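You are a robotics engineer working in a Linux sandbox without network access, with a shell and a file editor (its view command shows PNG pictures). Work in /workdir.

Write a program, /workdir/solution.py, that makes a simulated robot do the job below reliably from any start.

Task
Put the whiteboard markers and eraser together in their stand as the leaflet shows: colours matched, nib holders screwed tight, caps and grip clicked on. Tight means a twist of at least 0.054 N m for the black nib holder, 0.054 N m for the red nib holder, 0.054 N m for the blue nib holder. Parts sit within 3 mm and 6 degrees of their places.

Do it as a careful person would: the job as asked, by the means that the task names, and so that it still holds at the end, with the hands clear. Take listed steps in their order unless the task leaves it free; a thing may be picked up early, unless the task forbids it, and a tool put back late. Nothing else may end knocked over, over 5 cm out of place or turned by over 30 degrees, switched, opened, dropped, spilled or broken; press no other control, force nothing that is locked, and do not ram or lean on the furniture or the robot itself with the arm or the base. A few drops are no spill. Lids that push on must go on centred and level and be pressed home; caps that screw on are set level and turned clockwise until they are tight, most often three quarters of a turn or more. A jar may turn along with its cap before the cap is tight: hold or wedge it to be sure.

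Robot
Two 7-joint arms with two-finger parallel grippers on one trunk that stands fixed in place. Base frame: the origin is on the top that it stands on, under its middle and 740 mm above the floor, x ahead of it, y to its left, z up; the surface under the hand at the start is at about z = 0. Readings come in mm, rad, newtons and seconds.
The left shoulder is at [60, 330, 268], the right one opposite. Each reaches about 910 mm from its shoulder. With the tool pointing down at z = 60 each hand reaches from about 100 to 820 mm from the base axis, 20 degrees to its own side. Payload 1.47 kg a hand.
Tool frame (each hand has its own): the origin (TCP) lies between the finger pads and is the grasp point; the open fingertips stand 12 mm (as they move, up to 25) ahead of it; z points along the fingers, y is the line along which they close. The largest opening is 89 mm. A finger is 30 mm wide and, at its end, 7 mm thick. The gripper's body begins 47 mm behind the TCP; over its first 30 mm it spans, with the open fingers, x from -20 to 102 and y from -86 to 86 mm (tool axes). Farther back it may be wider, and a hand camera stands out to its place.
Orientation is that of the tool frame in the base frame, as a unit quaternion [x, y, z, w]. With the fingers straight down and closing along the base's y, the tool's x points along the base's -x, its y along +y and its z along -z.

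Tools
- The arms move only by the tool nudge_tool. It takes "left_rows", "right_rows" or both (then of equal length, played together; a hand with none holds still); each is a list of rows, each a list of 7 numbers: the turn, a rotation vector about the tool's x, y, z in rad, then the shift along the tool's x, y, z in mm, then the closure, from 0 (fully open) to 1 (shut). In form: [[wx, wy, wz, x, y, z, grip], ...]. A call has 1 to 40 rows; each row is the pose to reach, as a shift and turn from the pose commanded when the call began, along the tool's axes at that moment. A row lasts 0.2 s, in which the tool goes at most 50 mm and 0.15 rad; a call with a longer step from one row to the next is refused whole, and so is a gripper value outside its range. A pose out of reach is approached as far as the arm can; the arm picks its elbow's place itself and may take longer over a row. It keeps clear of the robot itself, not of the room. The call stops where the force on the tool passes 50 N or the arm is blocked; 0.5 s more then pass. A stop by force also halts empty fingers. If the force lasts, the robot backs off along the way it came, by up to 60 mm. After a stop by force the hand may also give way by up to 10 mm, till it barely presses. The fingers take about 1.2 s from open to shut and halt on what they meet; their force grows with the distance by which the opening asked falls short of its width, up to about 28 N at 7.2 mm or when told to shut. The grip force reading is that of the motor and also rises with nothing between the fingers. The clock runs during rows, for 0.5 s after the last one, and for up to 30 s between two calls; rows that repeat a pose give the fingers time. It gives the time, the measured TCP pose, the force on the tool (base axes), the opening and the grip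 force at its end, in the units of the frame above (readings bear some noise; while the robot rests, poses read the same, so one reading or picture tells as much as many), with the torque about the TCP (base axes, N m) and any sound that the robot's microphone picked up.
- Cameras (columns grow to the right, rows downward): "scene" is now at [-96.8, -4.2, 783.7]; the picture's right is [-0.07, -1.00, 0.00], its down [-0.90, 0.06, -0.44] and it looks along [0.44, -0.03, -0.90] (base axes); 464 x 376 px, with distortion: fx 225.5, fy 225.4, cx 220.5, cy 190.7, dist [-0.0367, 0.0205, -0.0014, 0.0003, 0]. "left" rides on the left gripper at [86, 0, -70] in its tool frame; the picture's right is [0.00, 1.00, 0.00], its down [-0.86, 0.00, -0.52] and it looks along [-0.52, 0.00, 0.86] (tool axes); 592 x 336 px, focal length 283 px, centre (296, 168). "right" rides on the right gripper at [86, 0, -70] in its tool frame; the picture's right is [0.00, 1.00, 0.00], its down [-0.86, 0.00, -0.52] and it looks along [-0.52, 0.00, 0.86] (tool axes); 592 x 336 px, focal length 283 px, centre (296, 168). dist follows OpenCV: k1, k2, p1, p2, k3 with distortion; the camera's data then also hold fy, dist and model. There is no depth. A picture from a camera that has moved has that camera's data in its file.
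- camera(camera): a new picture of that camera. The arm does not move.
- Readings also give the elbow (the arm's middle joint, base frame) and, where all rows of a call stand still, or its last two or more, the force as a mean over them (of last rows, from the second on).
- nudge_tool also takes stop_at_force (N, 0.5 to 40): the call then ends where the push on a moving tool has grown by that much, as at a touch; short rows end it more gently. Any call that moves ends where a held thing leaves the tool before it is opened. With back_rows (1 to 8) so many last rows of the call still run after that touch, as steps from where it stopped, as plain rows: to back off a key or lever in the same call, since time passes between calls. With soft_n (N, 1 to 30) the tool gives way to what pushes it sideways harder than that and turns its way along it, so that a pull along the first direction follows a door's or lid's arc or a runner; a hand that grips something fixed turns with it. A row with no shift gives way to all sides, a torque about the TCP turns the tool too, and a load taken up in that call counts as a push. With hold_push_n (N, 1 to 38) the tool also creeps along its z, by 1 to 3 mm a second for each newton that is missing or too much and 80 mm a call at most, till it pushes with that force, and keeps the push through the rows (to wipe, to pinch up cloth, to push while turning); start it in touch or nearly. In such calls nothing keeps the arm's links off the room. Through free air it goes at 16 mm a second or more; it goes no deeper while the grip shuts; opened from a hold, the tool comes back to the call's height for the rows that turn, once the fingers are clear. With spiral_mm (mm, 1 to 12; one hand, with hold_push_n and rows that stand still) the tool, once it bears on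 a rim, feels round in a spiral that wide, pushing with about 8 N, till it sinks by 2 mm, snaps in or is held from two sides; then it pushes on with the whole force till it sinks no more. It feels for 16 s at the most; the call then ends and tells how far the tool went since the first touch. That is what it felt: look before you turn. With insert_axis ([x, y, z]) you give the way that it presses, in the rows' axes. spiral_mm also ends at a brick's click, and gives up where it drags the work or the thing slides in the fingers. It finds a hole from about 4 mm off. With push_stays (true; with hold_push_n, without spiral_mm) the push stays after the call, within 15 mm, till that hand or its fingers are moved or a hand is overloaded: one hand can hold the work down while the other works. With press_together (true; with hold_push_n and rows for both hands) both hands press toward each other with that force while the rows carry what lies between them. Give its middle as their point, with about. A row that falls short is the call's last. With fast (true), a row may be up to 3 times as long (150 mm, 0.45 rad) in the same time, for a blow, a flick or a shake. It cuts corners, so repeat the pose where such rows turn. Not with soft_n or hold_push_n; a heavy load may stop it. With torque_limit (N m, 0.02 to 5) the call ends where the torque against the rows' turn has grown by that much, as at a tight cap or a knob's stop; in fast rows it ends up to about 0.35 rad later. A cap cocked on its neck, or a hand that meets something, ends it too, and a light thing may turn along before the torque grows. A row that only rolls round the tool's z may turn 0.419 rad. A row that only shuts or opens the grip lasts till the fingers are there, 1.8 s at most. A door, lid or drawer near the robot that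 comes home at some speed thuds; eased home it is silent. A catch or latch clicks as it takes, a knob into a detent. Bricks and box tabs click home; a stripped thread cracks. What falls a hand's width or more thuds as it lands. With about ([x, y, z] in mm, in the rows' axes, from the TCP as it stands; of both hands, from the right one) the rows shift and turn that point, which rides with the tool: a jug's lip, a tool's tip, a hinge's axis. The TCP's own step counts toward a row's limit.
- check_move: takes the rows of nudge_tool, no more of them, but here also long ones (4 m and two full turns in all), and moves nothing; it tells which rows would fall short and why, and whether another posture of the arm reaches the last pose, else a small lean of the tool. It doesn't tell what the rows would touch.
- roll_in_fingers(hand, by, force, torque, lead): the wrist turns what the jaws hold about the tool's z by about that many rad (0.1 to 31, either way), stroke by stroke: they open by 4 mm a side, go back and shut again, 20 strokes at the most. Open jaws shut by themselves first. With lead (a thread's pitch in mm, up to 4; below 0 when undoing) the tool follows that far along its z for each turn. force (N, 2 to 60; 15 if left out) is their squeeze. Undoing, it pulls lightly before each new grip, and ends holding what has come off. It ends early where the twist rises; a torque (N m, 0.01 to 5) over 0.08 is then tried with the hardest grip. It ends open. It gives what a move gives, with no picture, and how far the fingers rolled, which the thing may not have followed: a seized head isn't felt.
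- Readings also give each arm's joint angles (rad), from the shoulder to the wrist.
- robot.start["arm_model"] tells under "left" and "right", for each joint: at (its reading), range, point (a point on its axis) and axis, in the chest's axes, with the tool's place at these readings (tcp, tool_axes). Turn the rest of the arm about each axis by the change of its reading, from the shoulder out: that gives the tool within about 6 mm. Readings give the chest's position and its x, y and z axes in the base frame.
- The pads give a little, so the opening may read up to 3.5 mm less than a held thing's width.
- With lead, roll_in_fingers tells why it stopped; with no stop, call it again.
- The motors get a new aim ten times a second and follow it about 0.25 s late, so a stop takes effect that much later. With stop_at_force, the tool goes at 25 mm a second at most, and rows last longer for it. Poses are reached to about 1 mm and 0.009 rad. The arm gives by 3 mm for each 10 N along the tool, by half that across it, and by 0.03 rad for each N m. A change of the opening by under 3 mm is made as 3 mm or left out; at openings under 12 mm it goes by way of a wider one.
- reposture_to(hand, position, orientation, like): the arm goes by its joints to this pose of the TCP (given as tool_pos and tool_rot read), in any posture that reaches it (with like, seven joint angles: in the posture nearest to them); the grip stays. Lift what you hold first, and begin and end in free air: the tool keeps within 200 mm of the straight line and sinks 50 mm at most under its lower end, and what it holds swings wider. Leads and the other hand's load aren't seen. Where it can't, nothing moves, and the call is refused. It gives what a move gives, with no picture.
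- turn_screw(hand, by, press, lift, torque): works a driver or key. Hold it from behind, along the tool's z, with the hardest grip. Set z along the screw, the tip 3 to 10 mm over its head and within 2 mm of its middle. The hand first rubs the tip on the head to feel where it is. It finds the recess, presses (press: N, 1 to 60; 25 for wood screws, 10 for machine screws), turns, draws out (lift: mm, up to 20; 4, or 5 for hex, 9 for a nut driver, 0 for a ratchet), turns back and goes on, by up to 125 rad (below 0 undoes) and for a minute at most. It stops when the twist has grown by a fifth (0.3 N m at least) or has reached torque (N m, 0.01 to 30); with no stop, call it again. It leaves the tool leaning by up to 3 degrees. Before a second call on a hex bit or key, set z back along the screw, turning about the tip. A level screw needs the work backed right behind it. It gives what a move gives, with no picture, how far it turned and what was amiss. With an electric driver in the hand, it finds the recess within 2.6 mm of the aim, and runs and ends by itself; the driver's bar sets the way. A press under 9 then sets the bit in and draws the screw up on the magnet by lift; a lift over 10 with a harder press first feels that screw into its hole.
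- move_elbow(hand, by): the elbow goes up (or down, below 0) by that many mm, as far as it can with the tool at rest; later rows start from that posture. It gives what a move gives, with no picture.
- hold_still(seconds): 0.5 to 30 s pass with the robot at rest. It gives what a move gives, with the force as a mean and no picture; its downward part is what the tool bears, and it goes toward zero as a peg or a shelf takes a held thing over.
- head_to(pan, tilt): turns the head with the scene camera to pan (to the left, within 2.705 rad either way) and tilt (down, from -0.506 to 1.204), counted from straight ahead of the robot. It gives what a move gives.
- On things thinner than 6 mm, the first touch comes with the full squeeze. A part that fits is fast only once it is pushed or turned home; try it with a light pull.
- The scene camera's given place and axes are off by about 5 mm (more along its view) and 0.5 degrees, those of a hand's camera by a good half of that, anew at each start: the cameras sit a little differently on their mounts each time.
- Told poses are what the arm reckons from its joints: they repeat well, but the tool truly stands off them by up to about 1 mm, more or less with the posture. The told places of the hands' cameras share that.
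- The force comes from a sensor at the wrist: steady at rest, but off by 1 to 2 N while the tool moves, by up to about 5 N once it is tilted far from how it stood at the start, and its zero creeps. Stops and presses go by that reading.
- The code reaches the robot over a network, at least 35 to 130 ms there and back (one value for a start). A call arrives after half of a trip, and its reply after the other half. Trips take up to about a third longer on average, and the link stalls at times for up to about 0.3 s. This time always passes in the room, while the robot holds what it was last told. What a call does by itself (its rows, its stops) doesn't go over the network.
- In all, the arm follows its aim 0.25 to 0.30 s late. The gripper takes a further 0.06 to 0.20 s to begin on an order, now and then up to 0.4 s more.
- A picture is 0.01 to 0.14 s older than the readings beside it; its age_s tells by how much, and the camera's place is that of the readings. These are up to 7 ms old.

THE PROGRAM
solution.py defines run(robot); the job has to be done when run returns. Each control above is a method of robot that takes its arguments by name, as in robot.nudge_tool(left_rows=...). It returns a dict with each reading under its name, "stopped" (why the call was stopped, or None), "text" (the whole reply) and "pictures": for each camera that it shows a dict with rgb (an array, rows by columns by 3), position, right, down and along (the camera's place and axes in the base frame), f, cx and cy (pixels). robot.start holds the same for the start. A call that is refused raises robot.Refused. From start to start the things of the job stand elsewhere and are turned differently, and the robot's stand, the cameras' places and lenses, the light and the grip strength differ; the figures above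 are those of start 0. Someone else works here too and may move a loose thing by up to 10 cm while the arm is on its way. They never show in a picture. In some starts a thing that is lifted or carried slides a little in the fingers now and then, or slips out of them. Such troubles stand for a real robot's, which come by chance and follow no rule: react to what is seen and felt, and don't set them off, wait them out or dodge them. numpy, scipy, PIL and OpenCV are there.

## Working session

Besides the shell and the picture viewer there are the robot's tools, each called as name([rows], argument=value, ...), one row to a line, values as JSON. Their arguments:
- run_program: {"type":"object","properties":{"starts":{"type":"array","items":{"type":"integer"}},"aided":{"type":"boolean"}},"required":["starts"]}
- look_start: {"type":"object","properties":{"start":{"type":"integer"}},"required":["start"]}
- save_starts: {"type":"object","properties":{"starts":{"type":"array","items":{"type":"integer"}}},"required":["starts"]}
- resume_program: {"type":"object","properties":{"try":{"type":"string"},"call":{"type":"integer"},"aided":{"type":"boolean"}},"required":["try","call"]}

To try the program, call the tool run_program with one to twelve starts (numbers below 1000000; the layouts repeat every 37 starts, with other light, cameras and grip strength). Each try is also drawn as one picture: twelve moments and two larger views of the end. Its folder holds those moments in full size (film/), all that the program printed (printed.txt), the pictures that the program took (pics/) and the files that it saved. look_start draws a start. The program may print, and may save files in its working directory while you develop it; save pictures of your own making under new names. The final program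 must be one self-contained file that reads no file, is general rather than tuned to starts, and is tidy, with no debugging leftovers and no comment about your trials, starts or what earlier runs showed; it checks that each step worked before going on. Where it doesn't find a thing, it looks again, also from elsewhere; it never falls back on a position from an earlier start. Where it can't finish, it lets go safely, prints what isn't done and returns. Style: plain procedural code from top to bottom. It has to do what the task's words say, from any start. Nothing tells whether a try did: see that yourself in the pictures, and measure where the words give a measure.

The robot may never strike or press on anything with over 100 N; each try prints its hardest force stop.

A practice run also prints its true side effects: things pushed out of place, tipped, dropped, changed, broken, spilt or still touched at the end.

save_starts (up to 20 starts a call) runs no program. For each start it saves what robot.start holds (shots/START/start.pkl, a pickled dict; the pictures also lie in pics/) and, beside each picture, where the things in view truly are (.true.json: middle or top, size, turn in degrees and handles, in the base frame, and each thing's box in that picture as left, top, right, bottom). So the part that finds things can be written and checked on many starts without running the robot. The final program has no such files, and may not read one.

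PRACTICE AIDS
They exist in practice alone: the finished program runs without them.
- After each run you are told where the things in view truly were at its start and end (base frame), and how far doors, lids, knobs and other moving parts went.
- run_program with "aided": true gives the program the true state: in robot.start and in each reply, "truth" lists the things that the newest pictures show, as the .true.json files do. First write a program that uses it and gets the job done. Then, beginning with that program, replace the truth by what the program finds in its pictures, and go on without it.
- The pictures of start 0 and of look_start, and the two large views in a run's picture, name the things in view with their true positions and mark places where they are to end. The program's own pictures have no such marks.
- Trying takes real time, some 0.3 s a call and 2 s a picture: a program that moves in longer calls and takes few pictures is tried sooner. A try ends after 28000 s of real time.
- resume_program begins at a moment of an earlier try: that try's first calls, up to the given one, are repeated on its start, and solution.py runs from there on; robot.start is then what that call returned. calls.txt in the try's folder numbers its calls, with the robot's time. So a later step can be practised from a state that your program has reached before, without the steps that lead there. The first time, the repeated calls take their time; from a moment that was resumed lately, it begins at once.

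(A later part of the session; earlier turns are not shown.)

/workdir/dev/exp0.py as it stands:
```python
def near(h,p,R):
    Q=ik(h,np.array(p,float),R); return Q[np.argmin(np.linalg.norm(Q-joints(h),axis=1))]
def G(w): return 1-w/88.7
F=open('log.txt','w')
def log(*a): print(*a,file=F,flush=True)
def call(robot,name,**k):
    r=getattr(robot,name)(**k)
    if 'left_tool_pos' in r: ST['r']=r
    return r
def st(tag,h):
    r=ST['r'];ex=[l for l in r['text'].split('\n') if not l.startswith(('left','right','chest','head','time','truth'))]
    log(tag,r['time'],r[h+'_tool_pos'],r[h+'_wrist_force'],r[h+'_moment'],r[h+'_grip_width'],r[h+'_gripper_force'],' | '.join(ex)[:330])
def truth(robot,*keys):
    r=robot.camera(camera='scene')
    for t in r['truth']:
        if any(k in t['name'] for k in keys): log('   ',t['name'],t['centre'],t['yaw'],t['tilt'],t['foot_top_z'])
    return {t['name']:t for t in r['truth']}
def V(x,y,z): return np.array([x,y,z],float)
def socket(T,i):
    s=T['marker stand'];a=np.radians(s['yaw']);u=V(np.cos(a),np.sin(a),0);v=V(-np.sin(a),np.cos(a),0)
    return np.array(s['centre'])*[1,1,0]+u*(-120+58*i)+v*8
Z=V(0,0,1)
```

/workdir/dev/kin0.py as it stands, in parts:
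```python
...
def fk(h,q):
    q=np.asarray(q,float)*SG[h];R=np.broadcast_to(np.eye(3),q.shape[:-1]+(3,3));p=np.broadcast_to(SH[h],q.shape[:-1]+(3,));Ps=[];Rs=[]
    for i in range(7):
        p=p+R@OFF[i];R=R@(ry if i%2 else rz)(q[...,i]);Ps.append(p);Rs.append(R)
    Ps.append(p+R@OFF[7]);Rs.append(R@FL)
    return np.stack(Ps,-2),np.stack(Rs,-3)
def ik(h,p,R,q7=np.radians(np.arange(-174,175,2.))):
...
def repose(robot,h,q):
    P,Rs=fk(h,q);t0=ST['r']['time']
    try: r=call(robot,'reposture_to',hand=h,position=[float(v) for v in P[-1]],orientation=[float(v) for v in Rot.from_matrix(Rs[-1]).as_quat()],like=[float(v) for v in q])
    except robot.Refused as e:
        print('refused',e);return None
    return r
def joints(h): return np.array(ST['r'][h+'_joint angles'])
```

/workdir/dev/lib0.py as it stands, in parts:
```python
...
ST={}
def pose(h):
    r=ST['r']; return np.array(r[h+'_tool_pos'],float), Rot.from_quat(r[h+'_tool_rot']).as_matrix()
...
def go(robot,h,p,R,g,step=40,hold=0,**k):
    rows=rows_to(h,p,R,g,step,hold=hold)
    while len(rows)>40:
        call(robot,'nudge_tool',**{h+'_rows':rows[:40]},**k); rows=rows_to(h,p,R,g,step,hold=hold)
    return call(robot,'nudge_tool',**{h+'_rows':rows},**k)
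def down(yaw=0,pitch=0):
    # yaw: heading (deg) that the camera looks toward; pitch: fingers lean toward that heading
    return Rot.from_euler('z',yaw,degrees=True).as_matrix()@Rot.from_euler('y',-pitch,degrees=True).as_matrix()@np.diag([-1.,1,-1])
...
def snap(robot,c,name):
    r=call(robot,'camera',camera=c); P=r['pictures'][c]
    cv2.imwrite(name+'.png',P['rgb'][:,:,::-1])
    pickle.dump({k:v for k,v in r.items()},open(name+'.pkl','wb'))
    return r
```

View /workdir/view/a.png

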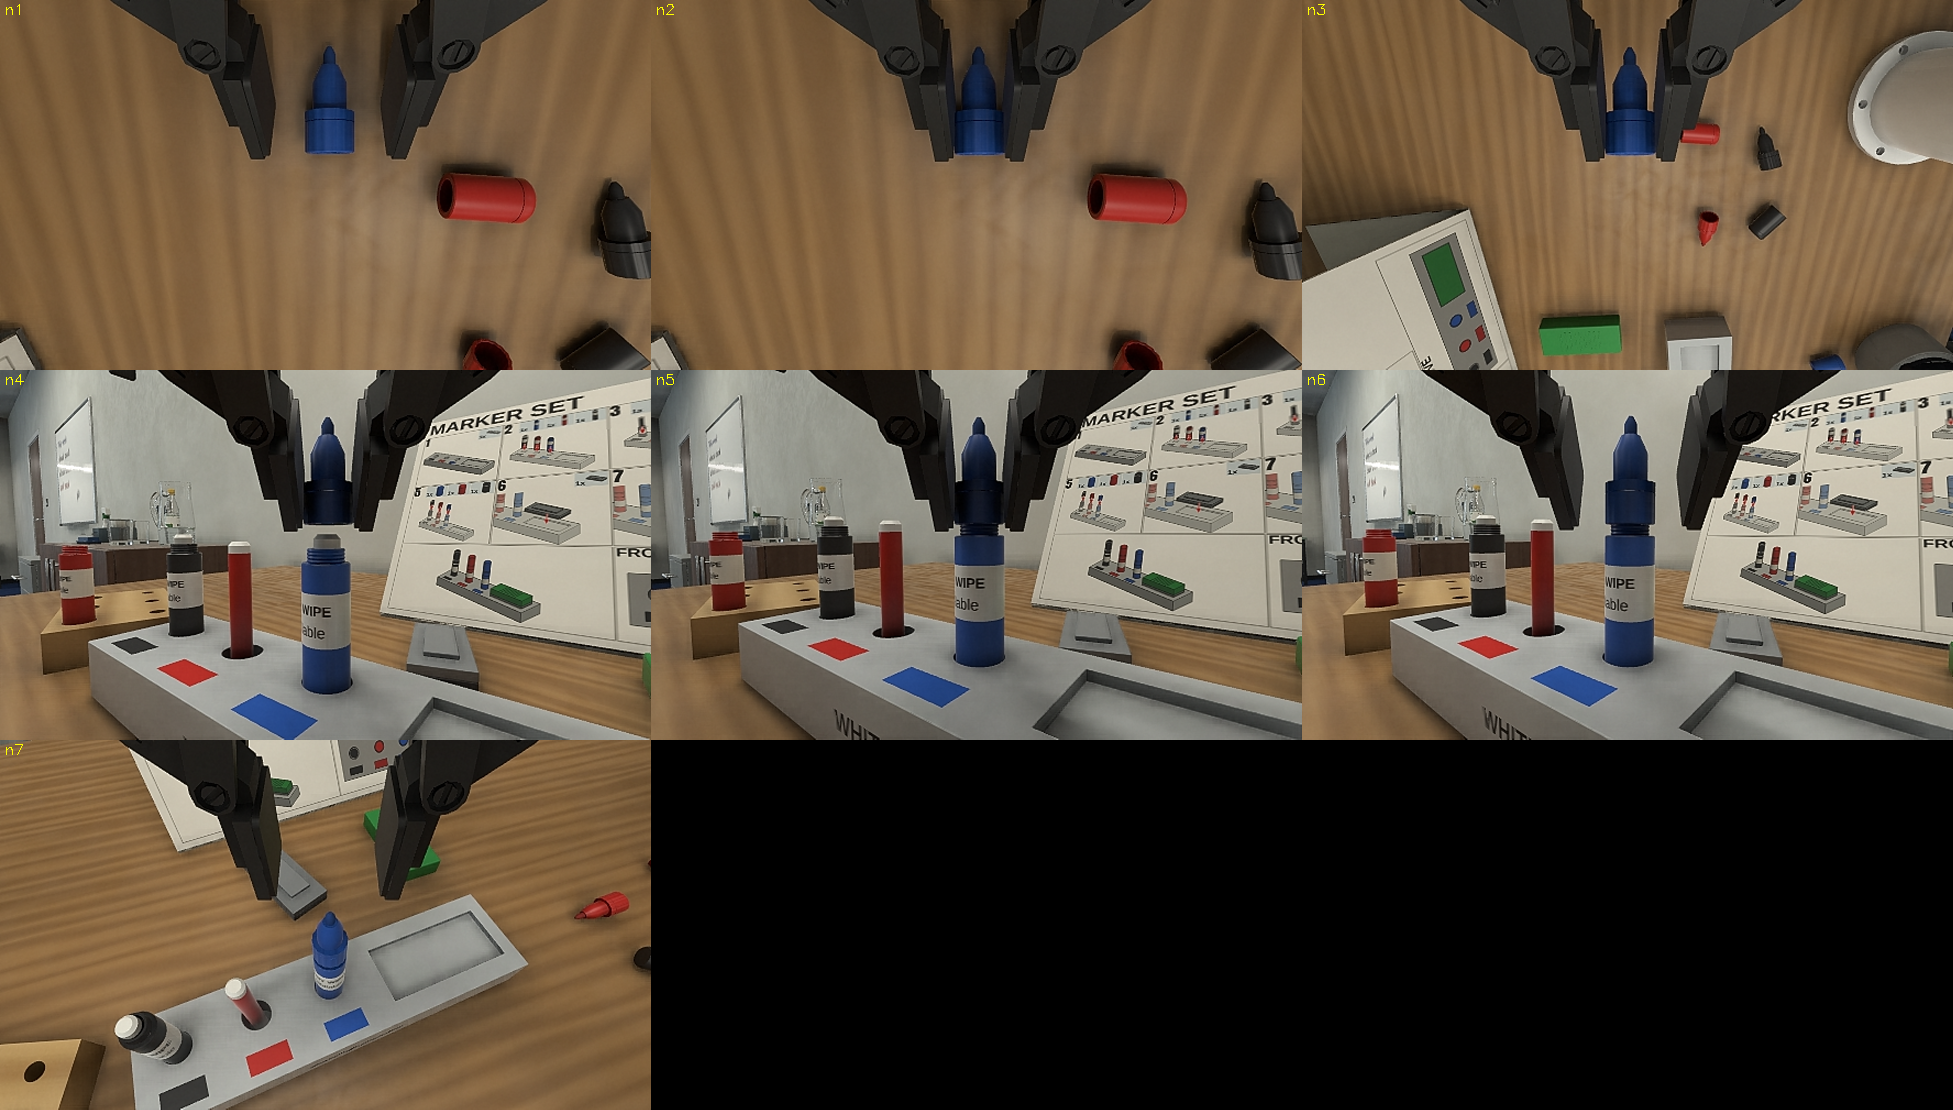

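```bash
cd /workdir; cat dev/lib0.py dev/kin0.py dev/exp0.py > solution.py; cat >> solution.py <<'E'
def tw(robot,h):
    r=robot.camera(camera=h);T={t['name']:t for t in r['truth']}
    log('     ',[(n.split()[-1],T[n]['yaw'],T[n]['tilt'],T[n]['foot_top_z'][0]) for n in('blue marker barrel','blue nib holder','marker stand') if n in T])
def run(robot):
    np.set_printoptions(precision=2,suppress=True,linewidth=150)
    call(robot,'hold_still',seconds=0.5);h='right'
    s=V(269.6,84.2,0);R=down(110)
    go(robot,h,s+Z*190,down(45),G(40));go(robot,h,s+Z*190,R,G(40));log(joints(h),ST['r'].get("right joints allow a turn about the tool's z of"))
    go(robot,h,s+Z*122,R,G(40),step=20);call(robot,'hold_still',seconds=1);st('pre',h);go(robot,h,s+Z*122,R,1);st('grip',h)
    call(robot,'nudge_tool',right_rows=[[0,0,0,0,0,0,1]]*4,hold_push_n=5);st('push',h);tw(robot,h)
    for k in range(3):
      for i in range(4):
        call(robot,'nudge_tool',right_rows=[[0,0,0.2*(j+1),0,0,0,1] for j in range(4)]+[[0,0,.8,0,0,0,1]]*3,hold_push_n=5);st('turn',h);tw(robot,h)
      p,R1=pose(h);go(robot,h,p,R1,G(40));st('open',h);go(robot,h,p,down(20),G(40));go(robot,h,p,R,G(40));go(robot,h,p,R,1);st('grip',h)
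    snap(robot,h,'end')
E
```

```text
(no output)
```

resume_program(try="007_start2", call=105, aided=true)

```text
start 2: the program ran to its end; ended at 213 s after 45 calls; force stops 0; side effects: refill blue nib is still touched; picture: runs/008_start2/film.png
truly, at the start (base frame, mm): marker stand middle [262.0, 80.0, 18.0], turned -87.0 degrees; black marker barrel middle [245.0, 366.0, 48.0], turned -106.0 degrees; black ink cartridge middle [283.0, 297.0, 49.0], turned -106.0 degrees; red marker barrel middle [229.0, 313.0, 48.0], turned -106.0 degrees; red ink cartridge middle [314.0, 402.0, 49.0], turned -106.0 degrees; blue marker barrel middle [261.0, 418.0, 48.0], turned -106.0 degrees; blue ink cartridge middle [299.0, 350.0, 49.0], turned -106.0 degrees; felt pad middle [411.0, 86.0, 9.0], turned -159.0 degrees; black nib holder middle [204.0, -290.0, 9.0], turned -76.0 degrees; black marker cap middle [195.0, -205.0, 11.0], turned -133.0 degrees; red nib holder middle [261.0, -195.0, 9.0], turned 86.0 degrees; red marker cap middle [273.0, -307.0, 11.0], turned -6.0 degrees; blue nib holder middle [343.0, -353.0, 9.0], turned -92.0 degrees; eraser grip middle [413.0, -55.0, 10.0], turned 1.0 degrees; leaflet middle [604.0, -14.0, 133.0], turned -86.0 degrees; refill rack middle [272.0, 358.0, 15.0], turned -106.0 degrees
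truly, at the end (base frame, mm): marker stand middle [262.0, 80.0, 18.0], turned -87.0 degrees; black marker barrel middle [264.0, 200.0, 51.0], turned -106.0 degrees; black ink cartridge middle [264.0, 201.0, 56.0], turned -99.0 degrees; red marker barrel middle [229.0, 312.0, 48.0], turned -106.0 degrees; red ink cartridge middle [267.0, 143.0, 52.0], turned -124.0 degrees; blue marker barrel middle [270.0, 84.0, 51.0], turned -134.0 degrees; blue ink cartridge middle [270.0, 84.0, 56.0], turned -126.0 degrees; felt pad middle [411.0, 86.0, 9.0], turned -159.0 degrees; black nib holder middle [204.0, -290.0, 9.0], turned -76.0 degrees; black marker cap middle [195.0, -205.0, 11.0], turned -133.0 degrees; red nib holder middle [261.0, -195.0, 9.0], turned 86.0 degrees; blue nib holder middle [270.0, 84.0, 112.0], turned 26.0 degrees; blue marker cap middle [91.0, 9.0, 11.0], turned 20.0 degrees; eraser grip middle [413.0, -55.0, 10.0], turned 1.0 degrees; refill rack middle [272.0, 357.0, 15.0], turned -106.0 degrees; leaflet middle [604.0, -14.0, 133.0], turned -86.0 degrees
```

```bash
cd /workdir/runs/008_start2; cut -c1-200 log.txt; tail -1 calls.txt
```

```text
[-0.02  1.66  2.06  2.   -1.43  2.05 -3.06] [6.283, 0.0]
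pre 153.1 [270.1, 83.5, 152.7] [0.2, -0.3, -0.1] [0.03, 0.03, 0.0] 40.0 0.0 
grip 154.4 [270.1, 82.5, 146.8] [0.2, 0.1, 0.3] [-0.01, 0.04, 0.01] 12.4 27.7 
push 155.8 [270.3, 82.8, 146.7] [0.1, -0.2, 5.3] [-0.01, 0.06, 0.0] 12.4 28.4 
      [('barrel', -114.0, 0, 8.0), ('holder', -141.0, 0, 92.0), ('stand', -87.0, 0, 0.0)]
turn 157.9 [270.3, 82.6, 146.7] [0.0, 0.3, 5.5] [-0.05, 0.06, 0.0] 12.4 28.2 
      [('barrel', -115.0, 1, 8.0), ('holder', 173.0, 1, 92.0), ('stand', -87.0, 0, 0.0)]
turn 159.9 [269.9, 82.8, 146.5] [-0.5, 0.0, 5.1] [0.02, 0.04, 0.0] 12.4 28.0 
      [('barrel', -117.0, 1, 8.0), ('holder', 127.0, 1, 92.0), ('stand', -87.0, 0, 0.0)]
turn 162.0 [270.1, 83.0, 146.5] [-0.3, 1.0, 5.0] [0.0, 0.05, 0.0] 12.4 27.5 
      [('barrel', -118.0, 1, 8.0), ('holder', 81.0, 1, 92.0), ('stand', -87.0, 0, 0.0)]
turn 164.0 [270.3, 83.0, 146.4] [-0.1, 0.7, 5.3] [0.02, -0.02, 0.0] 12.1 28.7 
      [('barrel', -120.0, 2, 8.0), ('holder', 35.0, 2, 91.0), ('stand', -87.0, 0, 0.0)]
open 165.9 [270.2, 83.0, 146.7] [0.0, 0.2, -0.2] [-0.03, 0.0, 0.0] 39.6 0.0 
grip 174.3 [270.1, 83.3, 148.2] [0.2, 0.0, -0.2] [0.0, 0.02, -0.01] 10.4 27.4 
turn 176.3 [269.5, 83.8, 147.9] [0.0, 0.3, 3.8] [0.0, 0.04, 0.0] 10.4 28.0 
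      [('barrel', -126.0, 2, 8.0), ('holder', -14.0, 2, 91.0), ('stand', -87.0, 0, 0.0)]
turn 178.4 [269.3, 83.4, 147.7] [-0.2, 0.3, 5.7] [-0.05, 0.02, -0.01] 10.4 27.6 
      [('barrel', -127.0, 2, 8.0), ('holder', -60.0, 2, 91.0), ('stand', -87.0, 0, 0.0)]
turn 180.4 [269.4, 83.6, 147.6] [-0.7, 1.2, 5.1] [-0.06, 0.03, 0.0] 10.4 28.1 
      [('barrel', -129.0, 2, 8.0), ('holder', -106.0, 2, 91.0), ('stand', -87.0, 0, 0.0)]
turn 182.5 [269.3, 84.1, 147.5] [0.0, 0.2, 5.1] [-0.07, 0.04, 0.0] 10.4 28.1 
      [('barrel', -130.0, 2, 8.0), ('holder', -152.0, 2, 91.0), ('stand', -87.0, 0, 0.0)]
open 185.2 [269.3, 82.8, 146.6] [0.1, 0.4, -0.5] [-0.06, 0.02, 0.0] 40.0 0.1 
grip 194.1 [269.5, 83.3, 148.0] [-0.1, 0.6, 2.9] [-0.01, 0.0, 0.01] 10.1 27.7 
turn 196.1 [269.5, 83.9, 147.8] [0.2, 0.1, 5.0] [-0.06, 0.07, 0.0] 10.1 27.5 
      [('barrel', -131.0, 0, 8.0), ('holder', 163.0, 1, 91.0), ('stand', -87.0, 0, 0.0)]
turn 198.2 [269.7, 83.6, 147.7] [0.2, 0.3, 4.7] [-0.06, 0.08, 0.0] 10.1 27.9 
      [('barrel', -132.0, 0, 8.0), ('holder', 117.0, 0, 91.0), ('stand', -87.0, 0, 0.0)]
turn 200.2 [269.7, 83.5, 147.5] [0.6, 0.3, 5.3] [-0.01, 0.11, 0.0] 10.1 27.9 
      [('barrel', -133.0, 0, 8.0), ('holder', 72.0, 0, 90.0), ('stand', -87.0, 0, 0.0)]
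turn 202.2 [269.2, 84.0, 147.5] [0.5, 0.4, 4.8] [-0.02, 0.05, 0.0] 9.5 28.0 
      [('barrel', -134.0, 0, 8.0), ('holder', 26.0, 0, 90.0), ('stand', -87.0, 0, 0.0)]
open 204.1 [269.2, 83.8, 147.6] [0.4, 0.2, -0.3] [-0.03, 0.07, 0.0] 40.3 0.0 
grip 213.0 [269.8, 83.7, 148.6] [0.3, 0.3, 4.0] [-0.09, 0.04, 0.0] 8.8 28.0 
150 213.1 s camera
```

```bash
cd /workdir; cat dev/lib0.py dev/kin0.py dev/exp0.py > solution.py; cat >> solution.py <<'E'
def tw(robot,h):
    r=robot.camera(camera=h);T={t['name']:t for t in r['truth']}
    log('     ',[(n.split()[-1],T[n]['yaw'],T[n]['tilt'],T[n]['foot_top_z'][0]) for n in('blue marker barrel','blue nib holder','marker stand') if n in T])
def run(robot):
    np.set_printoptions(precision=2,suppress=True,linewidth=150)
    call(robot,'hold_still',seconds=0.5);h='right'
    s=V(269.6,84.2,0);p,R=pose(h);go(robot,h,p,R,G(40));go(robot,h,s+Z*230,R,G(40))
    Q=np.vstack([ik(h,s+Z*190,down(y)) for y in range(0,360,10)])
    q=Q[np.argmin(abs(Q[:,2])+abs(Q[:,4])+abs(Q[:,6]+2.8)+abs(Q[:,0]-1))];log(q);repose(robot,h,q);R=fk(h,q)[1][-1]
    go(robot,h,s+Z*120,R,G(36),step=20);st('pre',h);log(joints(h))
    for k in range(3):
      p=s+Z*(120-1.7*k)
      go(robot,h,p,R,G(36));go(robot,h,p,R,1);st('grip',h)
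      call(robot,'nudge_tool',right_rows=[[0,0,0,0,0,0,1]]*4,hold_push_n=5);st('push',h);tw(robot,h)
      for i in range(4):
        call(robot,'nudge_tool',right_rows=[[0,0,0.2*(j+1),0,0,0,1] for j in range(7)]+[[0,0,1.4,0,0,0,1]]*2,hold_push_n=5,torque_limit=0.09);st('turn',h);tw(robot,h)
      p,R1=pose(h);go(robot,h,p,R1,G(36));st('open',h)
      d=joints(h)[6]+2.8;n=int(d/0.4)+1
      call(robot,'nudge_tool',right_rows=[[0,0,-d*(j+1)/n,0,0,0,G(36)] for j in range(n)]);R=pose(h)[1]
    snap(robot,h,'end')
E
```

```text
(no output)
```

resume_program(try="008_start2", call=150, aided=true)

```text
start 2: the program ran to its end; ended at 283 s after 48 calls; force stops 0; side effects: none; picture: runs/009_start2/film.png
truly, at the start (base frame, mm): marker stand middle [262.0, 80.0, 18.0], turned -87.0 degrees; black marker barrel middle [245.0, 366.0, 48.0], turned -106.0 degrees; black ink cartridge middle [283.0, 297.0, 49.0], turned -106.0 degrees; red marker barrel middle [229.0, 313.0, 48.0], turned -106.0 degrees; red ink cartridge middle [314.0, 402.0, 49.0], turned -106.0 degrees; blue marker barrel middle [261.0, 418.0, 48.0], turned -106.0 degrees; blue ink cartridge middle [299.0, 350.0, 49.0], turned -106.0 degrees; felt pad middle [411.0, 86.0, 9.0], turned -159.0 degrees; black nib holder middle [204.0, -290.0, 9.0], turned -76.0 degrees; black marker cap middle [195.0, -205.0, 11.0], turned -133.0 degrees; red nib holder middle [261.0, -195.0, 9.0], turned 86.0 degrees; red marker cap middle [273.0, -307.0, 11.0], turned -6.0 degrees; blue nib holder middle [343.0, -353.0, 9.0], turned -92.0 degrees; eraser grip middle [413.0, -55.0, 10.0], turned 1.0 degrees; leaflet middle [604.0, -14.0, 133.0], turned -86.0 degrees; refill rack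 middle [272.0, 358.0, 15.0], turned -106.0 degrees
truly, at the end (base frame, mm): marker stand middle [262.0, 80.0, 18.0], turned -87.0 degrees; black marker barrel middle [264.0, 200.0, 51.0], turned -106.0 degrees; black ink cartridge middle [264.0, 201.0, 56.0], turned -99.0 degrees; red marker barrel middle [229.0, 312.0, 48.0], turned -106.0 degrees; red ink cartridge middle [267.0, 143.0, 52.0], turned -124.0 degrees; blue marker barrel middle [270.0, 85.0, 51.0], turned 152.0 degrees; felt pad middle [411.0, 86.0, 9.0], turned -159.0 degrees; black nib holder middle [204.0, -290.0, 9.0], turned -76.0 degrees; black marker cap middle [195.0, -205.0, 11.0], turned -133.0 degrees; red nib holder middle [261.0, -195.0, 9.0], turned 86.0 degrees; red marker cap middle [273.0, -307.0, 11.0], turned -6.0 degrees; blue nib holder middle [270.0, 85.0, 110.0], turned 142.0 degrees; eraser grip middle [413.0, -55.0, 10.0], turned 1.0 degrees; refill rack middle [272.0, 357.0, 15.0], turned -106.0 degrees; leaflet middle [604.0, -14.0, 133.0], turned -86.0 degrees
```

```bash
cd /workdir/runs/009_start2; cut -c1-250 log.txt; tail -1 calls.txt
```

```text
[ 0.5   0.03  0.61  2.13 -0.02  0.99 -2.72]
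pre 221.3 [269.1, 84.6, 120.4] [0.3, 0.1, -0.2] [-0.02, 0.04, 0.0] 36.4 0.1 
[ 0.46  0.16  0.65  2.21 -0.14  0.81 -2.64]
grip 223.5 [270.1, 83.4, 120.2] [0.0, -0.6, 0.1] [0.01, 0.03, 0.0] 20.3 28.1 
push 224.9 [270.6, 84.6, 120.0] [-1.2, -1.8, 5.5] [-0.2, 0.05, 0.0] 20.3 28.1 
      [('barrel', -133.0, 1, 8.0), ('holder', 26.0, 1, 90.0), ('stand', -87.0, 0, 0.0)]
turn 227.7 [269.8, 84.4, 119.8] [-1.5, -1.1, 5.3] [-0.09, 0.15, 0.0] 20.3 28.5 
      [('barrel', -136.0, 0, 8.0), ('holder', -54.0, 0, 90.0), ('stand', -87.0, 0, 0.0)]
turn 230.2 [270.1, 84.5, 119.5] [-0.7, -0.5, 4.9] [-0.14, 0.14, 0.0] 20.3 27.8 
      [('barrel', -137.0, 0, 8.0), ('holder', -134.0, 0, 90.0), ('stand', -87.0, 0, 0.0)]
turn 232.6 [270.3, 84.5, 119.2] [-0.9, -1.1, 5.1] [-0.15, 0.14, 0.0] 20.3 28.1 
      [('barrel', -138.0, 0, 8.0), ('holder', 146.0, 0, 89.0), ('stand', -87.0, 0, 0.0)]
turn 235.5 [270.4, 84.6, 118.9] [-0.7, -1.7, 5.0] [-0.04, 0.12, 0.0] 20.3 28.1 
      [('barrel', -140.0, 1, 8.0), ('holder', 66.0, 0, 89.0), ('stand', -87.0, 0, 0.0)]
open 237.2 [270.2, 84.6, 119.0] [0.5, -0.3, 0.0] [0.05, 0.08, 0.0] 35.6 0.1 
grip 243.0 [270.2, 84.6, 117.8] [-0.1, 0.4, -0.4] [-0.06, -0.01, -0.01] 20.9 28.2 
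push 244.4 [270.5, 85.5, 117.8] [-1.0, -1.3, 5.6] [-0.18, 0.05, -0.01] 20.9 27.8 
      [('barrel', -140.0, 0, 8.0), ('holder', 65.0, 0, 89.0), ('stand', -87.0, 0, 0.0)]
turn 247.3 [270.4, 85.0, 117.4] [-0.9, -1.3, 4.4] [-0.15, 0.09, 0.01] 20.9 27.7 
      [('barrel', -142.0, 0, 8.0), ('holder', -15.0, 0, 89.0), ('stand', -87.0, 0, 0.0)]
turn 249.7 [270.9, 85.7, 116.9] [-0.8, -2.2, 5.8] [-0.13, 0.06, 0.01] 20.9 27.9 
      [('barrel', -144.0, 2, 8.0), ('holder', -96.0, 2, 88.0), ('stand', -87.0, 0, 0.0)]
turn 252.2 [270.7, 85.2, 116.5] [-0.5, -2.3, 5.3] [-0.28, 0.06, 0.0] 20.9 27.9 
      [('barrel', -169.0, 1, 8.0), ('holder', -177.0, 1, 88.0), ('stand', -87.0, 0, 0.0)]
turn 255.4 [270.5, 85.7, 116.4] [-0.5, -0.6, 4.7] [-0.13, 0.12, 0.01] 20.9 27.6 
      [('barrel', 112.0, 1, 8.0), ('holder', 103.0, 1, 88.0), ('stand', -87.0, 0, 0.0)]
open 257.1 [270.5, 85.7, 116.5] [0.4, 0.3, -0.3] [-0.05, 0.07, 0.0] 35.6 0.1 
grip 262.8 [269.9, 84.8, 117.2] [0.1, 0.1, -0.4] [-0.01, 0.0, 0.0] 20.9 28.0 
push 264.2 [270.2, 85.3, 117.1] [0.0, -0.2, 5.4] [-0.11, 0.03, 0.0] 20.9 27.9 
      [('barrel', 112.0, 0, 8.0), ('holder', 103.0, 0, 88.0), ('stand', -87.0, 0, 0.0)]
turn 267.8 [269.9, 84.6, 117.0] [-0.7, -1.8, 5.9] [-0.28, 0.13, 0.01] 20.9 28.7 
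      [('barrel', 32.0, 0, 8.0), ('holder', 23.0, 0, 88.0), ('stand', -87.0, 0, 0.0)]
turn 270.7 [270.0, 85.1, 117.1] [-0.5, -0.8, 3.4] [-0.05, 0.05, 0.01] 20.9 28.4 
      [('barrel', -48.0, 1, 8.0), ('holder', -57.0, 1, 88.0), ('stand', -87.0, 0, 0.0)]
turn 273.9 [269.7, 85.1, 117.0] [-0.2, -1.2, 5.0] [-0.31, 0.01, 0.0] 20.9 27.7 
      [('barrel', -128.0, 1, 8.0), ('holder', -138.0, 1, 88.0), ('stand', -87.0, 0, 0.0)]
turn 277.2 [270.0, 85.1, 117.0] [-0.6, -0.4, 5.0] [-0.16, 0.09, 0.0] 20.9 27.7 
      [('barrel', 152.0, 0, 8.0), ('holder', 142.0, 0, 88.0), ('stand', -87.0, 0, 0.0)]
open 279.1 [269.9, 85.1, 117.1] [-0.1, 0.2, 0.1] [-0.02, -0.01, 0.0] 36.0 0.1 
198 282.7 s camera
```

```bash
cd /workdir
cat dev/lib0.py dev/kin0.py dev/exp0.py > solution.py; cat >> solution.py <<'E'
def tw(robot,h):
    r=robot.camera(camera=h);T={t['name']:t for t in r['truth']}
    log('     ',[(n.split()[-1],T[n]['yaw'],T[n]['tilt'],T[n]['centre']) for n in('blue marker barrel','blue nib holder','marker stand') if n in T])
def run(robot):
    np.set_printoptions(precision=2,suppress=True,linewidth=150)
    call(robot,'hold_still',seconds=0.5);h='right'
    s=V(269.8,84.6,0);p=s+Z*116;R=pose(h)[1]
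    def reset():
      p1,R1=pose(h);go(robot,h,p1,R1,G(36));go(robot,h,p,R,G(36));go(robot,h,p,R,1)
    def turn(lim,**k):
      call(robot,'nudge_tool',right_rows=[[0,0,0.05*(j+1),0,0,0,1] for j in range(12)],torque_limit=lim,**k);st('turn %s'%lim,h);tw(robot,h)
    for f in(15,25,35):
      reset()
      call(robot,'nudge_tool',right_rows=[[0,0,0,0,0,0,1]]*8,hold_push_n=f);st('push %d'%f,h)
      turn(0.04,hold_push_n=f);turn(0.07,hold_push_n=f)
    for d in(1.5,3):
      reset()
      call(robot,'nudge_tool',right_rows=[[0,0,0,0,d,0,1]]*2);st('side %s'%d,h)
      turn(0.07,about=[0,-d,0]);turn(0.07,about=[0,-d,0])
    for a in(0.04,0.08):
      reset()
      call(robot,'nudge_tool',right_rows=[[a,0,0,0,0,0,1]]*2,about=[0,0,94]);st('tilt %s'%a,h)
      ax=Rot.from_rotvec([-a,0,0]).apply([0,0,1])
      call(robot,'nudge_tool',right_rows=[[*map(float,ax*0.05*(j+1)),0,0,0,1] for j in range(12)],torque_limit=0.07,about=[0,0,94]);st('turn',h);tw(robot,h)
    p1,R1=pose(h);go(robot,h,p1,R1,G(36))
E
```

```text
(no output)
```

resume_program(try="009_start2", call=198, aided=true)

```text
start 2: the program ran to its end; ended at 347 s after 54 calls; force stops 0; side effects: none; picture: runs/010_start2/film.png
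truly, at the start (base frame, mm): marker stand middle [262.0, 80.0, 18.0], turned -87.0 degrees; black marker barrel middle [245.0, 366.0, 48.0], turned -106.0 degrees; black ink cartridge middle [283.0, 297.0, 49.0], turned -106.0 degrees; red marker barrel middle [229.0, 313.0, 48.0], turned -106.0 degrees; red ink cartridge middle [314.0, 402.0, 49.0], turned -106.0 degrees; blue marker barrel middle [261.0, 418.0, 48.0], turned -106.0 degrees; blue ink cartridge middle [299.0, 350.0, 49.0], turned -106.0 degrees; felt pad middle [411.0, 86.0, 9.0], turned -159.0 degrees; black nib holder middle [204.0, -290.0, 9.0], turned -76.0 degrees; black marker cap middle [195.0, -205.0, 11.0], turned -133.0 degrees; red nib holder middle [261.0, -195.0, 9.0], turned 86.0 degrees; red marker cap middle [273.0, -307.0, 11.0], turned -6.0 degrees; blue nib holder middle [343.0, -353.0, 9.0], turned -92.0 degrees; eraser grip middle [413.0, -55.0, 10.0], turned 1.0 degrees; leaflet middle [604.0, -14.0, 133.0], turned -86.0 degrees; refill rack middle [272.0, 358.0, 15.0], turned -106.0 degrees
truly, at the end (base frame, mm): marker stand middle [262.0, 80.0, 18.0], turned -87.0 degrees; black marker barrel middle [264.0, 200.0, 51.0], turned -106.0 degrees; black ink cartridge middle [264.0, 201.0, 56.0], turned -99.0 degrees; red marker barrel middle [229.0, 312.0, 48.0], turned -106.0 degrees; red ink cartridge middle [267.0, 143.0, 52.0], turned -124.0 degrees; blue marker barrel middle [270.0, 84.0, 51.0], turned -14.0 degrees; felt pad middle [411.0, 86.0, 9.0], turned -159.0 degrees; black nib holder middle [204.0, -290.0, 9.0], turned -76.0 degrees; black marker cap middle [195.0, -205.0, 11.0], turned -133.0 degrees; red nib holder middle [261.0, -195.0, 9.0], turned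 86.0 degrees; red marker cap middle [273.0, -307.0, 11.0], turned -6.0 degrees; blue nib holder middle [270.0, 84.0, 110.0], turned -31.0 degrees; eraser grip middle [413.0, -55.0, 10.0], turned 1.0 degrees; refill rack middle [272.0, 357.0, 15.0], turned -106.0 degrees; leaflet middle [604.0, -14.0, 133.0], turned -86.0 degrees
```

```bash
cd /workdir/runs/010_start2; cut -c1-190 log.txt; tail -1 calls.txt
```

```text
push 15 288.8 [271.5, 87.5, 115.6] [-0.2, -2.6, 15.0] [-0.2, 0.04, 0.0] 20.9 27.8 
turn 0.04 289.7 [271.6, 88.0, 116.1] [-0.3, -0.1, 1.1] [-0.06, -0.01, 0.0] 20.9 27.9 stopped in row 2 (right hand): the torque grew by the amount asked; the commanded pose is now the measure
      [('barrel', 153.0, 3, [270.0, 86.0, 51.0]), ('holder', 143.0, 3, [271.0, 88.0, 110.0]), ('stand', -87.0, 0, [262.0, 80.0, 18.0])]
turn 0.07 291.0 [272.6, 88.7, 116.0] [-0.3, -1.7, 1.9] [-0.03, 0.05, 0.0] 20.9 28.4 stopped in row 3 (right hand): the torque grew by the amount asked; the commanded pose is now the measured
      [('barrel', 152.0, 4, [271.0, 86.0, 51.0]), ('holder', 138.0, 4, [273.0, 89.0, 110.0]), ('stand', -87.0, 0, [262.0, 80.0, 18.0])]
push 25 296.5 [272.5, 88.4, 112.1] [-0.5, -3.8, 23.2] [-0.22, -0.07, 0.0] 20.9 28.2 
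turn 0.04 297.4 [272.4, 88.1, 112.3] [-0.2, -1.4, 2.0] [-0.08, 0.0, 0.01] 20.9 27.8 stopped in row 2 (right hand): the torque grew by the amount asked; the commanded pose is now the measured
      [('barrel', 155.0, 3, [270.0, 86.0, 51.0]), ('holder', 140.0, 3, [272.0, 88.0, 110.0]), ('stand', -87.0, 0, [262.0, 80.0, 18.0])]
turn 0.07 298.4 [272.8, 88.5, 112.3] [0.5, -0.9, 0.8] [-0.04, -0.04, -0.02] 20.9 27.6 stopped in row 3 (right hand): the torque grew by the amount asked; the commanded pose is now the measur
      [('barrel', 155.0, 3, [271.0, 86.0, 52.0]), ('holder', 140.0, 3, [273.0, 88.0, 111.0]), ('stand', -87.0, 0, [262.0, 80.0, 18.0])]
push 35 304.2 [272.2, 89.4, 110.5] [-3.4, -8.6, 35.9] [-0.35, 0.16, 0.0] 20.9 28.3 
turn 0.04 305.1 [272.1, 88.0, 109.7] [0.3, -2.3, -0.3] [-0.17, 0.01, 0.01] 20.9 27.4 stopped in row 2 (right hand): the torque grew by the amount asked; the commanded pose is now the measure
      [('barrel', 158.0, 2, [270.0, 85.0, 51.0]), ('holder', 143.0, 2, [271.0, 87.0, 111.0]), ('stand', -87.0, 0, [262.0, 80.0, 18.0])]
turn 0.07 306.2 [272.9, 88.9, 109.2] [0.4, -0.7, 0.3] [-0.09, -0.12, 0.0] 20.9 27.8 stopped in row 3 (right hand): the torque grew by the amount asked; the commanded pose is now the measured
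      [('barrel', 158.0, 3, [270.0, 86.0, 52.0]), ('holder', 143.0, 3, [272.0, 88.0, 111.0]), ('stand', -87.0, 0, [262.0, 80.0, 18.0])]
side 1.5 310.6 [269.6, 85.6, 116.2] [1.0, -0.2, -0.6] [-0.12, -0.07, 0.0] 20.9 28.4 
turn 0.07 313.6 [270.2, 85.4, 116.1] [1.1, -1.1, -0.1] [-0.17, -0.04, 0.01] 20.9 27.8 
      [('barrel', 124.0, 0, [269.0, 85.0, 51.0]), ('holder', 109.0, 0, [269.0, 85.0, 110.0]), ('stand', -87.0, 0, [262.0, 80.0, 18.0])]
turn 0.07 317.0 [270.1, 85.2, 116.2] [0.2, -2.4, 0.8] [-0.31, -0.06, 0.01] 20.9 27.9 
      [('barrel', 90.0, 1, [269.0, 85.0, 51.0]), ('holder', 75.0, 0, [269.0, 86.0, 110.0]), ('stand', -87.0, 0, [262.0, 80.0, 18.0])]
side 3 323.0 [268.3, 85.2, 115.9] [2.9, -1.6, -0.2] [-0.17, -0.15, 0.0] 20.9 28.1 
turn 0.07 326.8 [269.2, 86.0, 116.0] [1.4, -2.3, 0.5] [-0.26, -0.09, 0.01] 20.9 27.5 
      [('barrel', 55.0, 1, [269.0, 85.0, 51.0]), ('holder', 40.0, 1, [269.0, 86.0, 110.0]), ('stand', -87.0, 0, [262.0, 80.0, 18.0])]
turn 0.07 330.2 [270.4, 86.1, 115.9] [-0.8, -2.6, 1.5] [-0.31, 0.04, 0.01] 20.9 27.5 
      [('barrel', 21.0, 1, [270.0, 86.0, 51.0]), ('holder', 6.0, 1, [270.0, 87.0, 110.0]), ('stand', -87.0, 0, [262.0, 80.0, 18.0])]
tilt 0.04 336.2 [267.4, 87.0, 116.8] [-0.4, -0.3, -0.1] [-0.05, 0.12, -0.01] 20.9 27.3 
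turn 339.2 [268.3, 88.0, 116.8] [0.3, 0.1, -0.1] [-0.07, 0.0, -0.01] 20.9 27.8 
      [('barrel', -13.0, 2, [269.0, 86.0, 51.0]), ('holder', -28.0, 2, [269.0, 88.0, 110.0]), ('stand', -87.0, 0, [262.0, 80.0, 18.0])]
tilt 0.08 344.4 [265.4, 89.2, 116.2] [1.1, -0.6, 0.2] [-0.03, 0.11, -0.02] 20.3 27.6 
turn 345.4 [265.9, 89.8, 116.3] [1.2, -0.9, 0.5] [-0.02, 0.11, -0.05] 20.3 27.8 stopped in row 3 (right hand): the torque grew by the amount asked; the commanded pose is now the measured one
      [('barrel', -14.0, 4, [268.0, 86.0, 52.0]), ('holder', -31.0, 4, [266.0, 89.0, 111.0]), ('stand', -87.0, 0, [262.0, 80.0, 18.0])]
252 346.7 s nudge_tool
```

```bash
cd /workdir; cat dev/lib0.py dev/kin0.py dev/exp0.py > solution.py; cat >> solution.py <<'E'
def tw(robot,h,tag):
    r=robot.camera(camera=h);T={t['name']:t for t in r['truth']};b=T['blue marker barrel'];n=T['blue nib holder'];r=ST['r']
    ex=[l for l in r['text'].split('\n') if not l.startswith(('left','right','chest','head','time','truth'))]
    log(tag,r[h+'_tool_pos'],r[h+'_wrist_force'],r[h+'_moment'],'barrel',b['yaw'],b['tilt'],'rel',(n['yaw']-b['yaw']+180)%360-180,' | '.join(ex)[:80])
def run(robot):
    np.set_printoptions(precision=2,suppress=True,linewidth=150)
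    call(robot,'hold_still',seconds=0.5);h='right'
    s=V(269.8,84.6,0);p=s+Z*116;R=pose(h)[1]
    def reset():
      p1,R1=pose(h);go(robot,h,p1,R1,G(36));go(robot,h,p,R,G(36));go(robot,h,p,R,1)
    for f in(8,15,30):
      reset()
      call(robot,'nudge_tool',right_rows=[[0,0,0,0,0,0,1]]*8,hold_push_n=f);tw(robot,h,'push %d'%f)
      for i in range(5):
        call(robot,'nudge_tool',right_rows=[[0,0,0.04,0,0,0,1]]*2,hold_push_n=f);tw(robot,h,' step')
      call(robot,'nudge_tool',right_rows=[[0,0,0.05*(j+1),0,0,0,1] for j in range(8)],hold_push_n=f);tw(robot,h,' long')
    for a in(0.09,0.13):
      reset()
      call(robot,'nudge_tool',right_rows=[[a,0,0,0,0,0,1]]*2,about=[0,0,94]);tw(robot,h,'tilt %s'%a)
      for i in range(7):
        ax=pose(h)[1].T@-Z
        call(robot,'nudge_tool',right_rows=[[*map(float,ax*0.06),0,0,0,1]]*2,about=[0,0,94]);tw(robot,h,' step')
    p1,R1=pose(h);go(robot,h,p1,R1,G(36))
E
```

```text
(no output)
```

resume_program(try="009_start2", call=198, aided=true)

```text
start 2: the program ran to its end; ended at 353 s after 91 calls; force stops 0; side effects: none; picture: runs/011_start2/film.png
truly, at the start (base frame, mm): marker stand middle [262.0, 80.0, 18.0], turned -87.0 degrees; black marker barrel middle [245.0, 366.0, 48.0], turned -106.0 degrees; black ink cartridge middle [283.0, 297.0, 49.0], turned -106.0 degrees; red marker barrel middle [229.0, 313.0, 48.0], turned -106.0 degrees; red ink cartridge middle [314.0, 402.0, 49.0], turned -106.0 degrees; blue marker barrel middle [261.0, 418.0, 48.0], turned -106.0 degrees; blue ink cartridge middle [299.0, 350.0, 49.0], turned -106.0 degrees; felt pad middle [411.0, 86.0, 9.0], turned -159.0 degrees; black nib holder middle [204.0, -290.0, 9.0], turned -76.0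 degrees; black marker cap middle [195.0, -205.0, 11.0], turned -133.0 degrees; red nib holder middle [261.0, -195.0, 9.0], turned 86.0 degrees; red marker cap middle [273.0, -307.0, 11.0], turned -6.0 degrees; blue nib holder middle [343.0, -353.0, 9.0], turned -92.0 degrees; eraser grip middle [413.0, -55.0, 10.0], turned 1.0 degrees; leaflet middle [604.0, -14.0, 133.0], turned -86.0 degrees; refill rack middle [272.0, 358.0, 15.0], turned -106.0 degrees
truly, at the end (base frame, mm): marker stand middle [262.0, 80.0, 18.0], turned -87.0 degrees; black marker barrel middle [264.0, 200.0, 51.0], turned -106.0 degrees; black ink cartridge middle [264.0, 201.0, 56.0], turned -99.0 degrees; red marker barrel middle [229.0, 312.0, 48.0], turned -106.0 degrees; red ink cartridge middle [267.0, 143.0, 52.0], turned -124.0 degrees; blue marker barrel middle [270.0, 84.0, 51.0], turned 35.0 degrees; felt pad middle [411.0, 86.0, 9.0], turned -159.0 degrees; black nib holder middle [204.0, -290.0, 9.0], turned -76.0 degrees; black marker cap middle [195.0, -205.0, 11.0], turned -133.0 degrees; red nib holder middle [261.0, -195.0, 9.0], turned 86.0 degrees; red marker cap middle [273.0, -307.0, 11.0], turned -6.0 degrees; blue nib holder middle [270.0, 84.0, 110.0], turned 9.0 degrees; eraser grip middle [413.0, -55.0, 10.0], turned 1.0 degrees; refill rack middle [272.0, 357.0, 15.0], turned -106.0 degrees; leaflet middle [604.0, -14.0, 133.0], turned -86.0 degrees
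```

```bash
cd /workdir/runs/011_start2; cut -c1-190 log.txt; tail -1 calls.txt
```

```text
push 8 [270.5, 86.1, 115.9] [-0.4, -2.0, 7.7] [-0.1, 0.01, 0.0] barrel 150.0 1 rel -8.0 
 step [270.3, 86.2, 115.9] [-0.2, -1.9, 7.6] [-0.08, 0.07, 0.0] barrel 148.0 1 rel -8.0 
 step [270.3, 86.2, 115.9] [-0.1, -1.5, 7.2] [-0.14, 0.04, 0.0] barrel 146.0 1 rel -8.0 
 step [270.6, 86.4, 115.8] [0.8, -0.9, 7.2] [-0.16, 0.05, 0.0] barrel 144.0 1 rel -8.0 
 step [270.5, 86.3, 115.8] [0.0, -1.0, 7.4] [-0.15, 0.06, 0.0] barrel 142.0 1 rel -8.0 
 step [271.1, 86.6, 116.0] [-0.4, -0.9, 9.1] [-0.08, 0.07, 0.01] barrel 140.0 2 rel -9.0 
 long [271.2, 85.9, 115.7] [1.4, -1.6, 7.0] [-0.14, -0.05, 0.02] barrel 122.0 1 rel -13.0 
push 15 [271.7, 86.8, 113.0] [-1.1, -2.9, 16.1] [-0.24, 0.14, 0.01] barrel 122.0 3 rel -13.0 
 step [271.8, 86.6, 113.0] [-0.4, -3.2, 15.5] [-0.17, -0.02, 0.02] barrel 120.0 3 rel -13.0 
 step [271.4, 86.5, 113.0] [-0.3, -1.2, 13.1] [-0.11, 0.05, 0.01] barrel 119.0 3 rel -14.0 
 step [271.7, 86.6, 113.0] [-1.1, -2.3, 15.2] [-0.18, 0.07, 0.02] barrel 117.0 3 rel -15.0 
 step [271.6, 86.8, 112.9] [-0.4, -3.2, 15.5] [-0.26, -0.01, 0.02] barrel 116.0 3 rel -16.0 
 step [271.7, 86.7, 112.9] [-0.2, -3.3, 15.4] [-0.22, -0.01, 0.03] barrel 114.0 3 rel -16.0 
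 long [271.8, 86.4, 112.8] [-0.4, -3.5, 15.5] [-0.24, -0.02, 0.05] barrel 102.0 3 rel -27.0 
push 30 [271.7, 88.6, 111.8] [-2.6, -7.6, 30.4] [-0.37, -0.06, 0.01] barrel 102.0 3 rel -26.0 
 step [271.9, 88.3, 111.5] [-2.2, -6.1, 29.2] [-0.28, -0.07, 0.05] barrel 101.0 3 rel -26.0 
 step [272.0, 88.3, 111.4] [-1.4, -6.1, 29.1] [-0.3, -0.04, 0.06] barrel 100.0 3 rel -27.0 
 step [272.3, 88.3, 111.2] [-2.1, -7.2, 31.2] [-0.37, -0.02, 0.06] barrel 98.0 3 rel -26.0 
 step [272.6, 88.3, 111.1] [-2.3, -7.1, 31.4] [-0.42, -0.07, 0.08] barrel 96.0 3 rel -26.0 
 step [272.8, 88.1, 111.1] [-0.8, -7.5, 29.4] [-0.4, -0.13, 0.06] barrel 94.0 3 rel -26.0 
 long [273.1, 87.4, 111.0] [-1.2, -8.7, 29.5] [-0.74, -0.13, 0.11] barrel 76.0 3 rel -26.0 
tilt 0.09 [265.2, 89.7, 117.0] [1.7, -1.7, 2.7] [0.05, 0.07, 0.01] barrel 78.0 4 rel -27.0 
 step [265.7, 89.9, 117.0] [1.2, -1.8, 2.9] [-0.02, 0.08, 0.02] barrel 75.0 4 rel -27.0 
 step [265.9, 90.1, 117.1] [1.4, -1.7, 3.0] [-0.09, 0.03, 0.0] barrel 71.0 4 rel -26.0 
 step [266.0, 90.3, 117.1] [1.9, -2.0, 3.2] [-0.01, 0.01, 0.01] barrel 68.0 4 rel -26.0 
 step [266.1, 90.4, 117.1] [1.6, -2.1, 3.0] [0.04, 0.01, -0.01] barrel 65.0 4 rel -26.0 
 step [266.1, 90.9, 117.0] [1.6, -2.4, 3.6] [-0.1, 0.06, 0.0] barrel 61.0 4 rel -26.0 
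 step [266.6, 90.8, 117.0] [0.6, -2.9, 3.6] [-0.03, 0.02, 0.05] barrel 58.0 4 rel -26.0 
 step [267.2, 91.2, 116.9] [1.2, -2.9, 3.7] [-0.15, -0.04, 0.03] barrel 55.0 4 rel -27.0 
tilt 0.13 [263.6, 91.8, 115.4] [2.1, -5.0, 2.8] [0.09, 0.24, 0.04] barrel 56.0 5 rel -27.0 
 step [264.2, 91.7, 115.2] [1.8, -4.6, 2.1] [0.04, 0.22, 0.07] barrel 54.0 5 rel -27.0 
 step [264.0, 92.1, 115.4] [2.6, -5.4, 2.6] [-0.07, 0.22, 0.04] barrel 51.0 5 rel -27.0 
 step [264.7, 92.2, 115.3] [2.1, -5.3, 3.0] [0.01, 0.19, 0.03] barrel 48.0 5 rel -27.0 
 step [265.6, 92.1, 115.1] [2.2, -5.7, 2.3] [0.03, 0.24, 0.0] barrel 44.0 5 rel -26.0 
 step [265.6, 92.5, 115.0] [2.3, -6.2, 2.7] [0.05, 0.12, -0.01] barrel 41.0 5 rel -27.0 
 step [266.1, 92.7, 115.1] [1.2, -6.6, 3.4] [-0.07, 0.14, 0.0] barrel 37.0 5 rel -26.0 
 step [267.2, 92.9, 114.8] [0.3, -6.8, 3.6] [0.04, 0.14, 0.05] barrel 35.0 5 rel -27.0 
289 353.4 s nudge_tool
```

```bash
cd /workdir; cat dev/lib0.py dev/kin0.py dev/exp0.py > solution.py; cat >> solution.py <<'E'
def tw(robot,h,tag):
    r=robot.camera(camera=h);T={t['name']:t for t in r['truth']};b=T['blue marker barrel'];n=T['blue nib holder'];r=ST['r']
    ex=[l for l in r['text'].split('\n') if not l.startswith(('left','right','chest','head','time','truth'))]
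    log(tag,r[h+'_tool_pos'],r[h+'_wrist_force'],r[h+'_moment'],'barrel',b['yaw'],b['tilt'],'rel',(n['yaw']-b['yaw']+180)%360-180,' | '.join(ex)[:80])
def run(robot):
    np.set_printoptions(precision=2,suppress=True,linewidth=150)
    call(robot,'hold_still',seconds=0.5);h='right'
    s=V(269.8,84.6,0);p=s+Z*120;R=pose(h)[1]
    def reset():
      call(robot,'nudge_tool',right_rows=[[0,0,0,0,0,0,1]]*5,hold_push_n=1) if ST['r'][h+'_grip_width']<25 else 0
      p1,R1=pose(h);go(robot,h,p1,R1,G(36));go(robot,h,p,R,G(36));go(robot,h,p,R,1)
    for f in(22,30,37):
      reset()
      call(robot,'nudge_tool',right_rows=[[0,0,0,0,0,0,1]]*8,hold_push_n=f);tw(robot,h,'push %d'%f)
      for i in range(6):
        call(robot,'nudge_tool',right_rows=[[0,0,0.05,0,0,0,1],[0,0,0.1,0,0,0,1]],hold_push_n=f);tw(robot,h,' step')
      call(robot,'nudge_tool',right_rows=[[0,0,0.1*(j+1),0,0,0,1] for j in range(6)],hold_push_n=f);tw(robot,h,' long')
      call(robot,'nudge_tool',right_rows=[[0,0,0.3*(j+1),0,0,0,1] for j in range(3)],hold_push_n=f);tw(robot,h,' fast')
    reset()
    for i in range(5):
        call(robot,'nudge_tool',right_rows=[[0,0,-0.05,0,0,0,1],[0,0,-0.1,0,0,0,1]],hold_push_n=30);tw(robot,h,' undo')
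    p1,R1=pose(h);go(robot,h,p1,R1,G(36))
E
```

```text
(no output)
```

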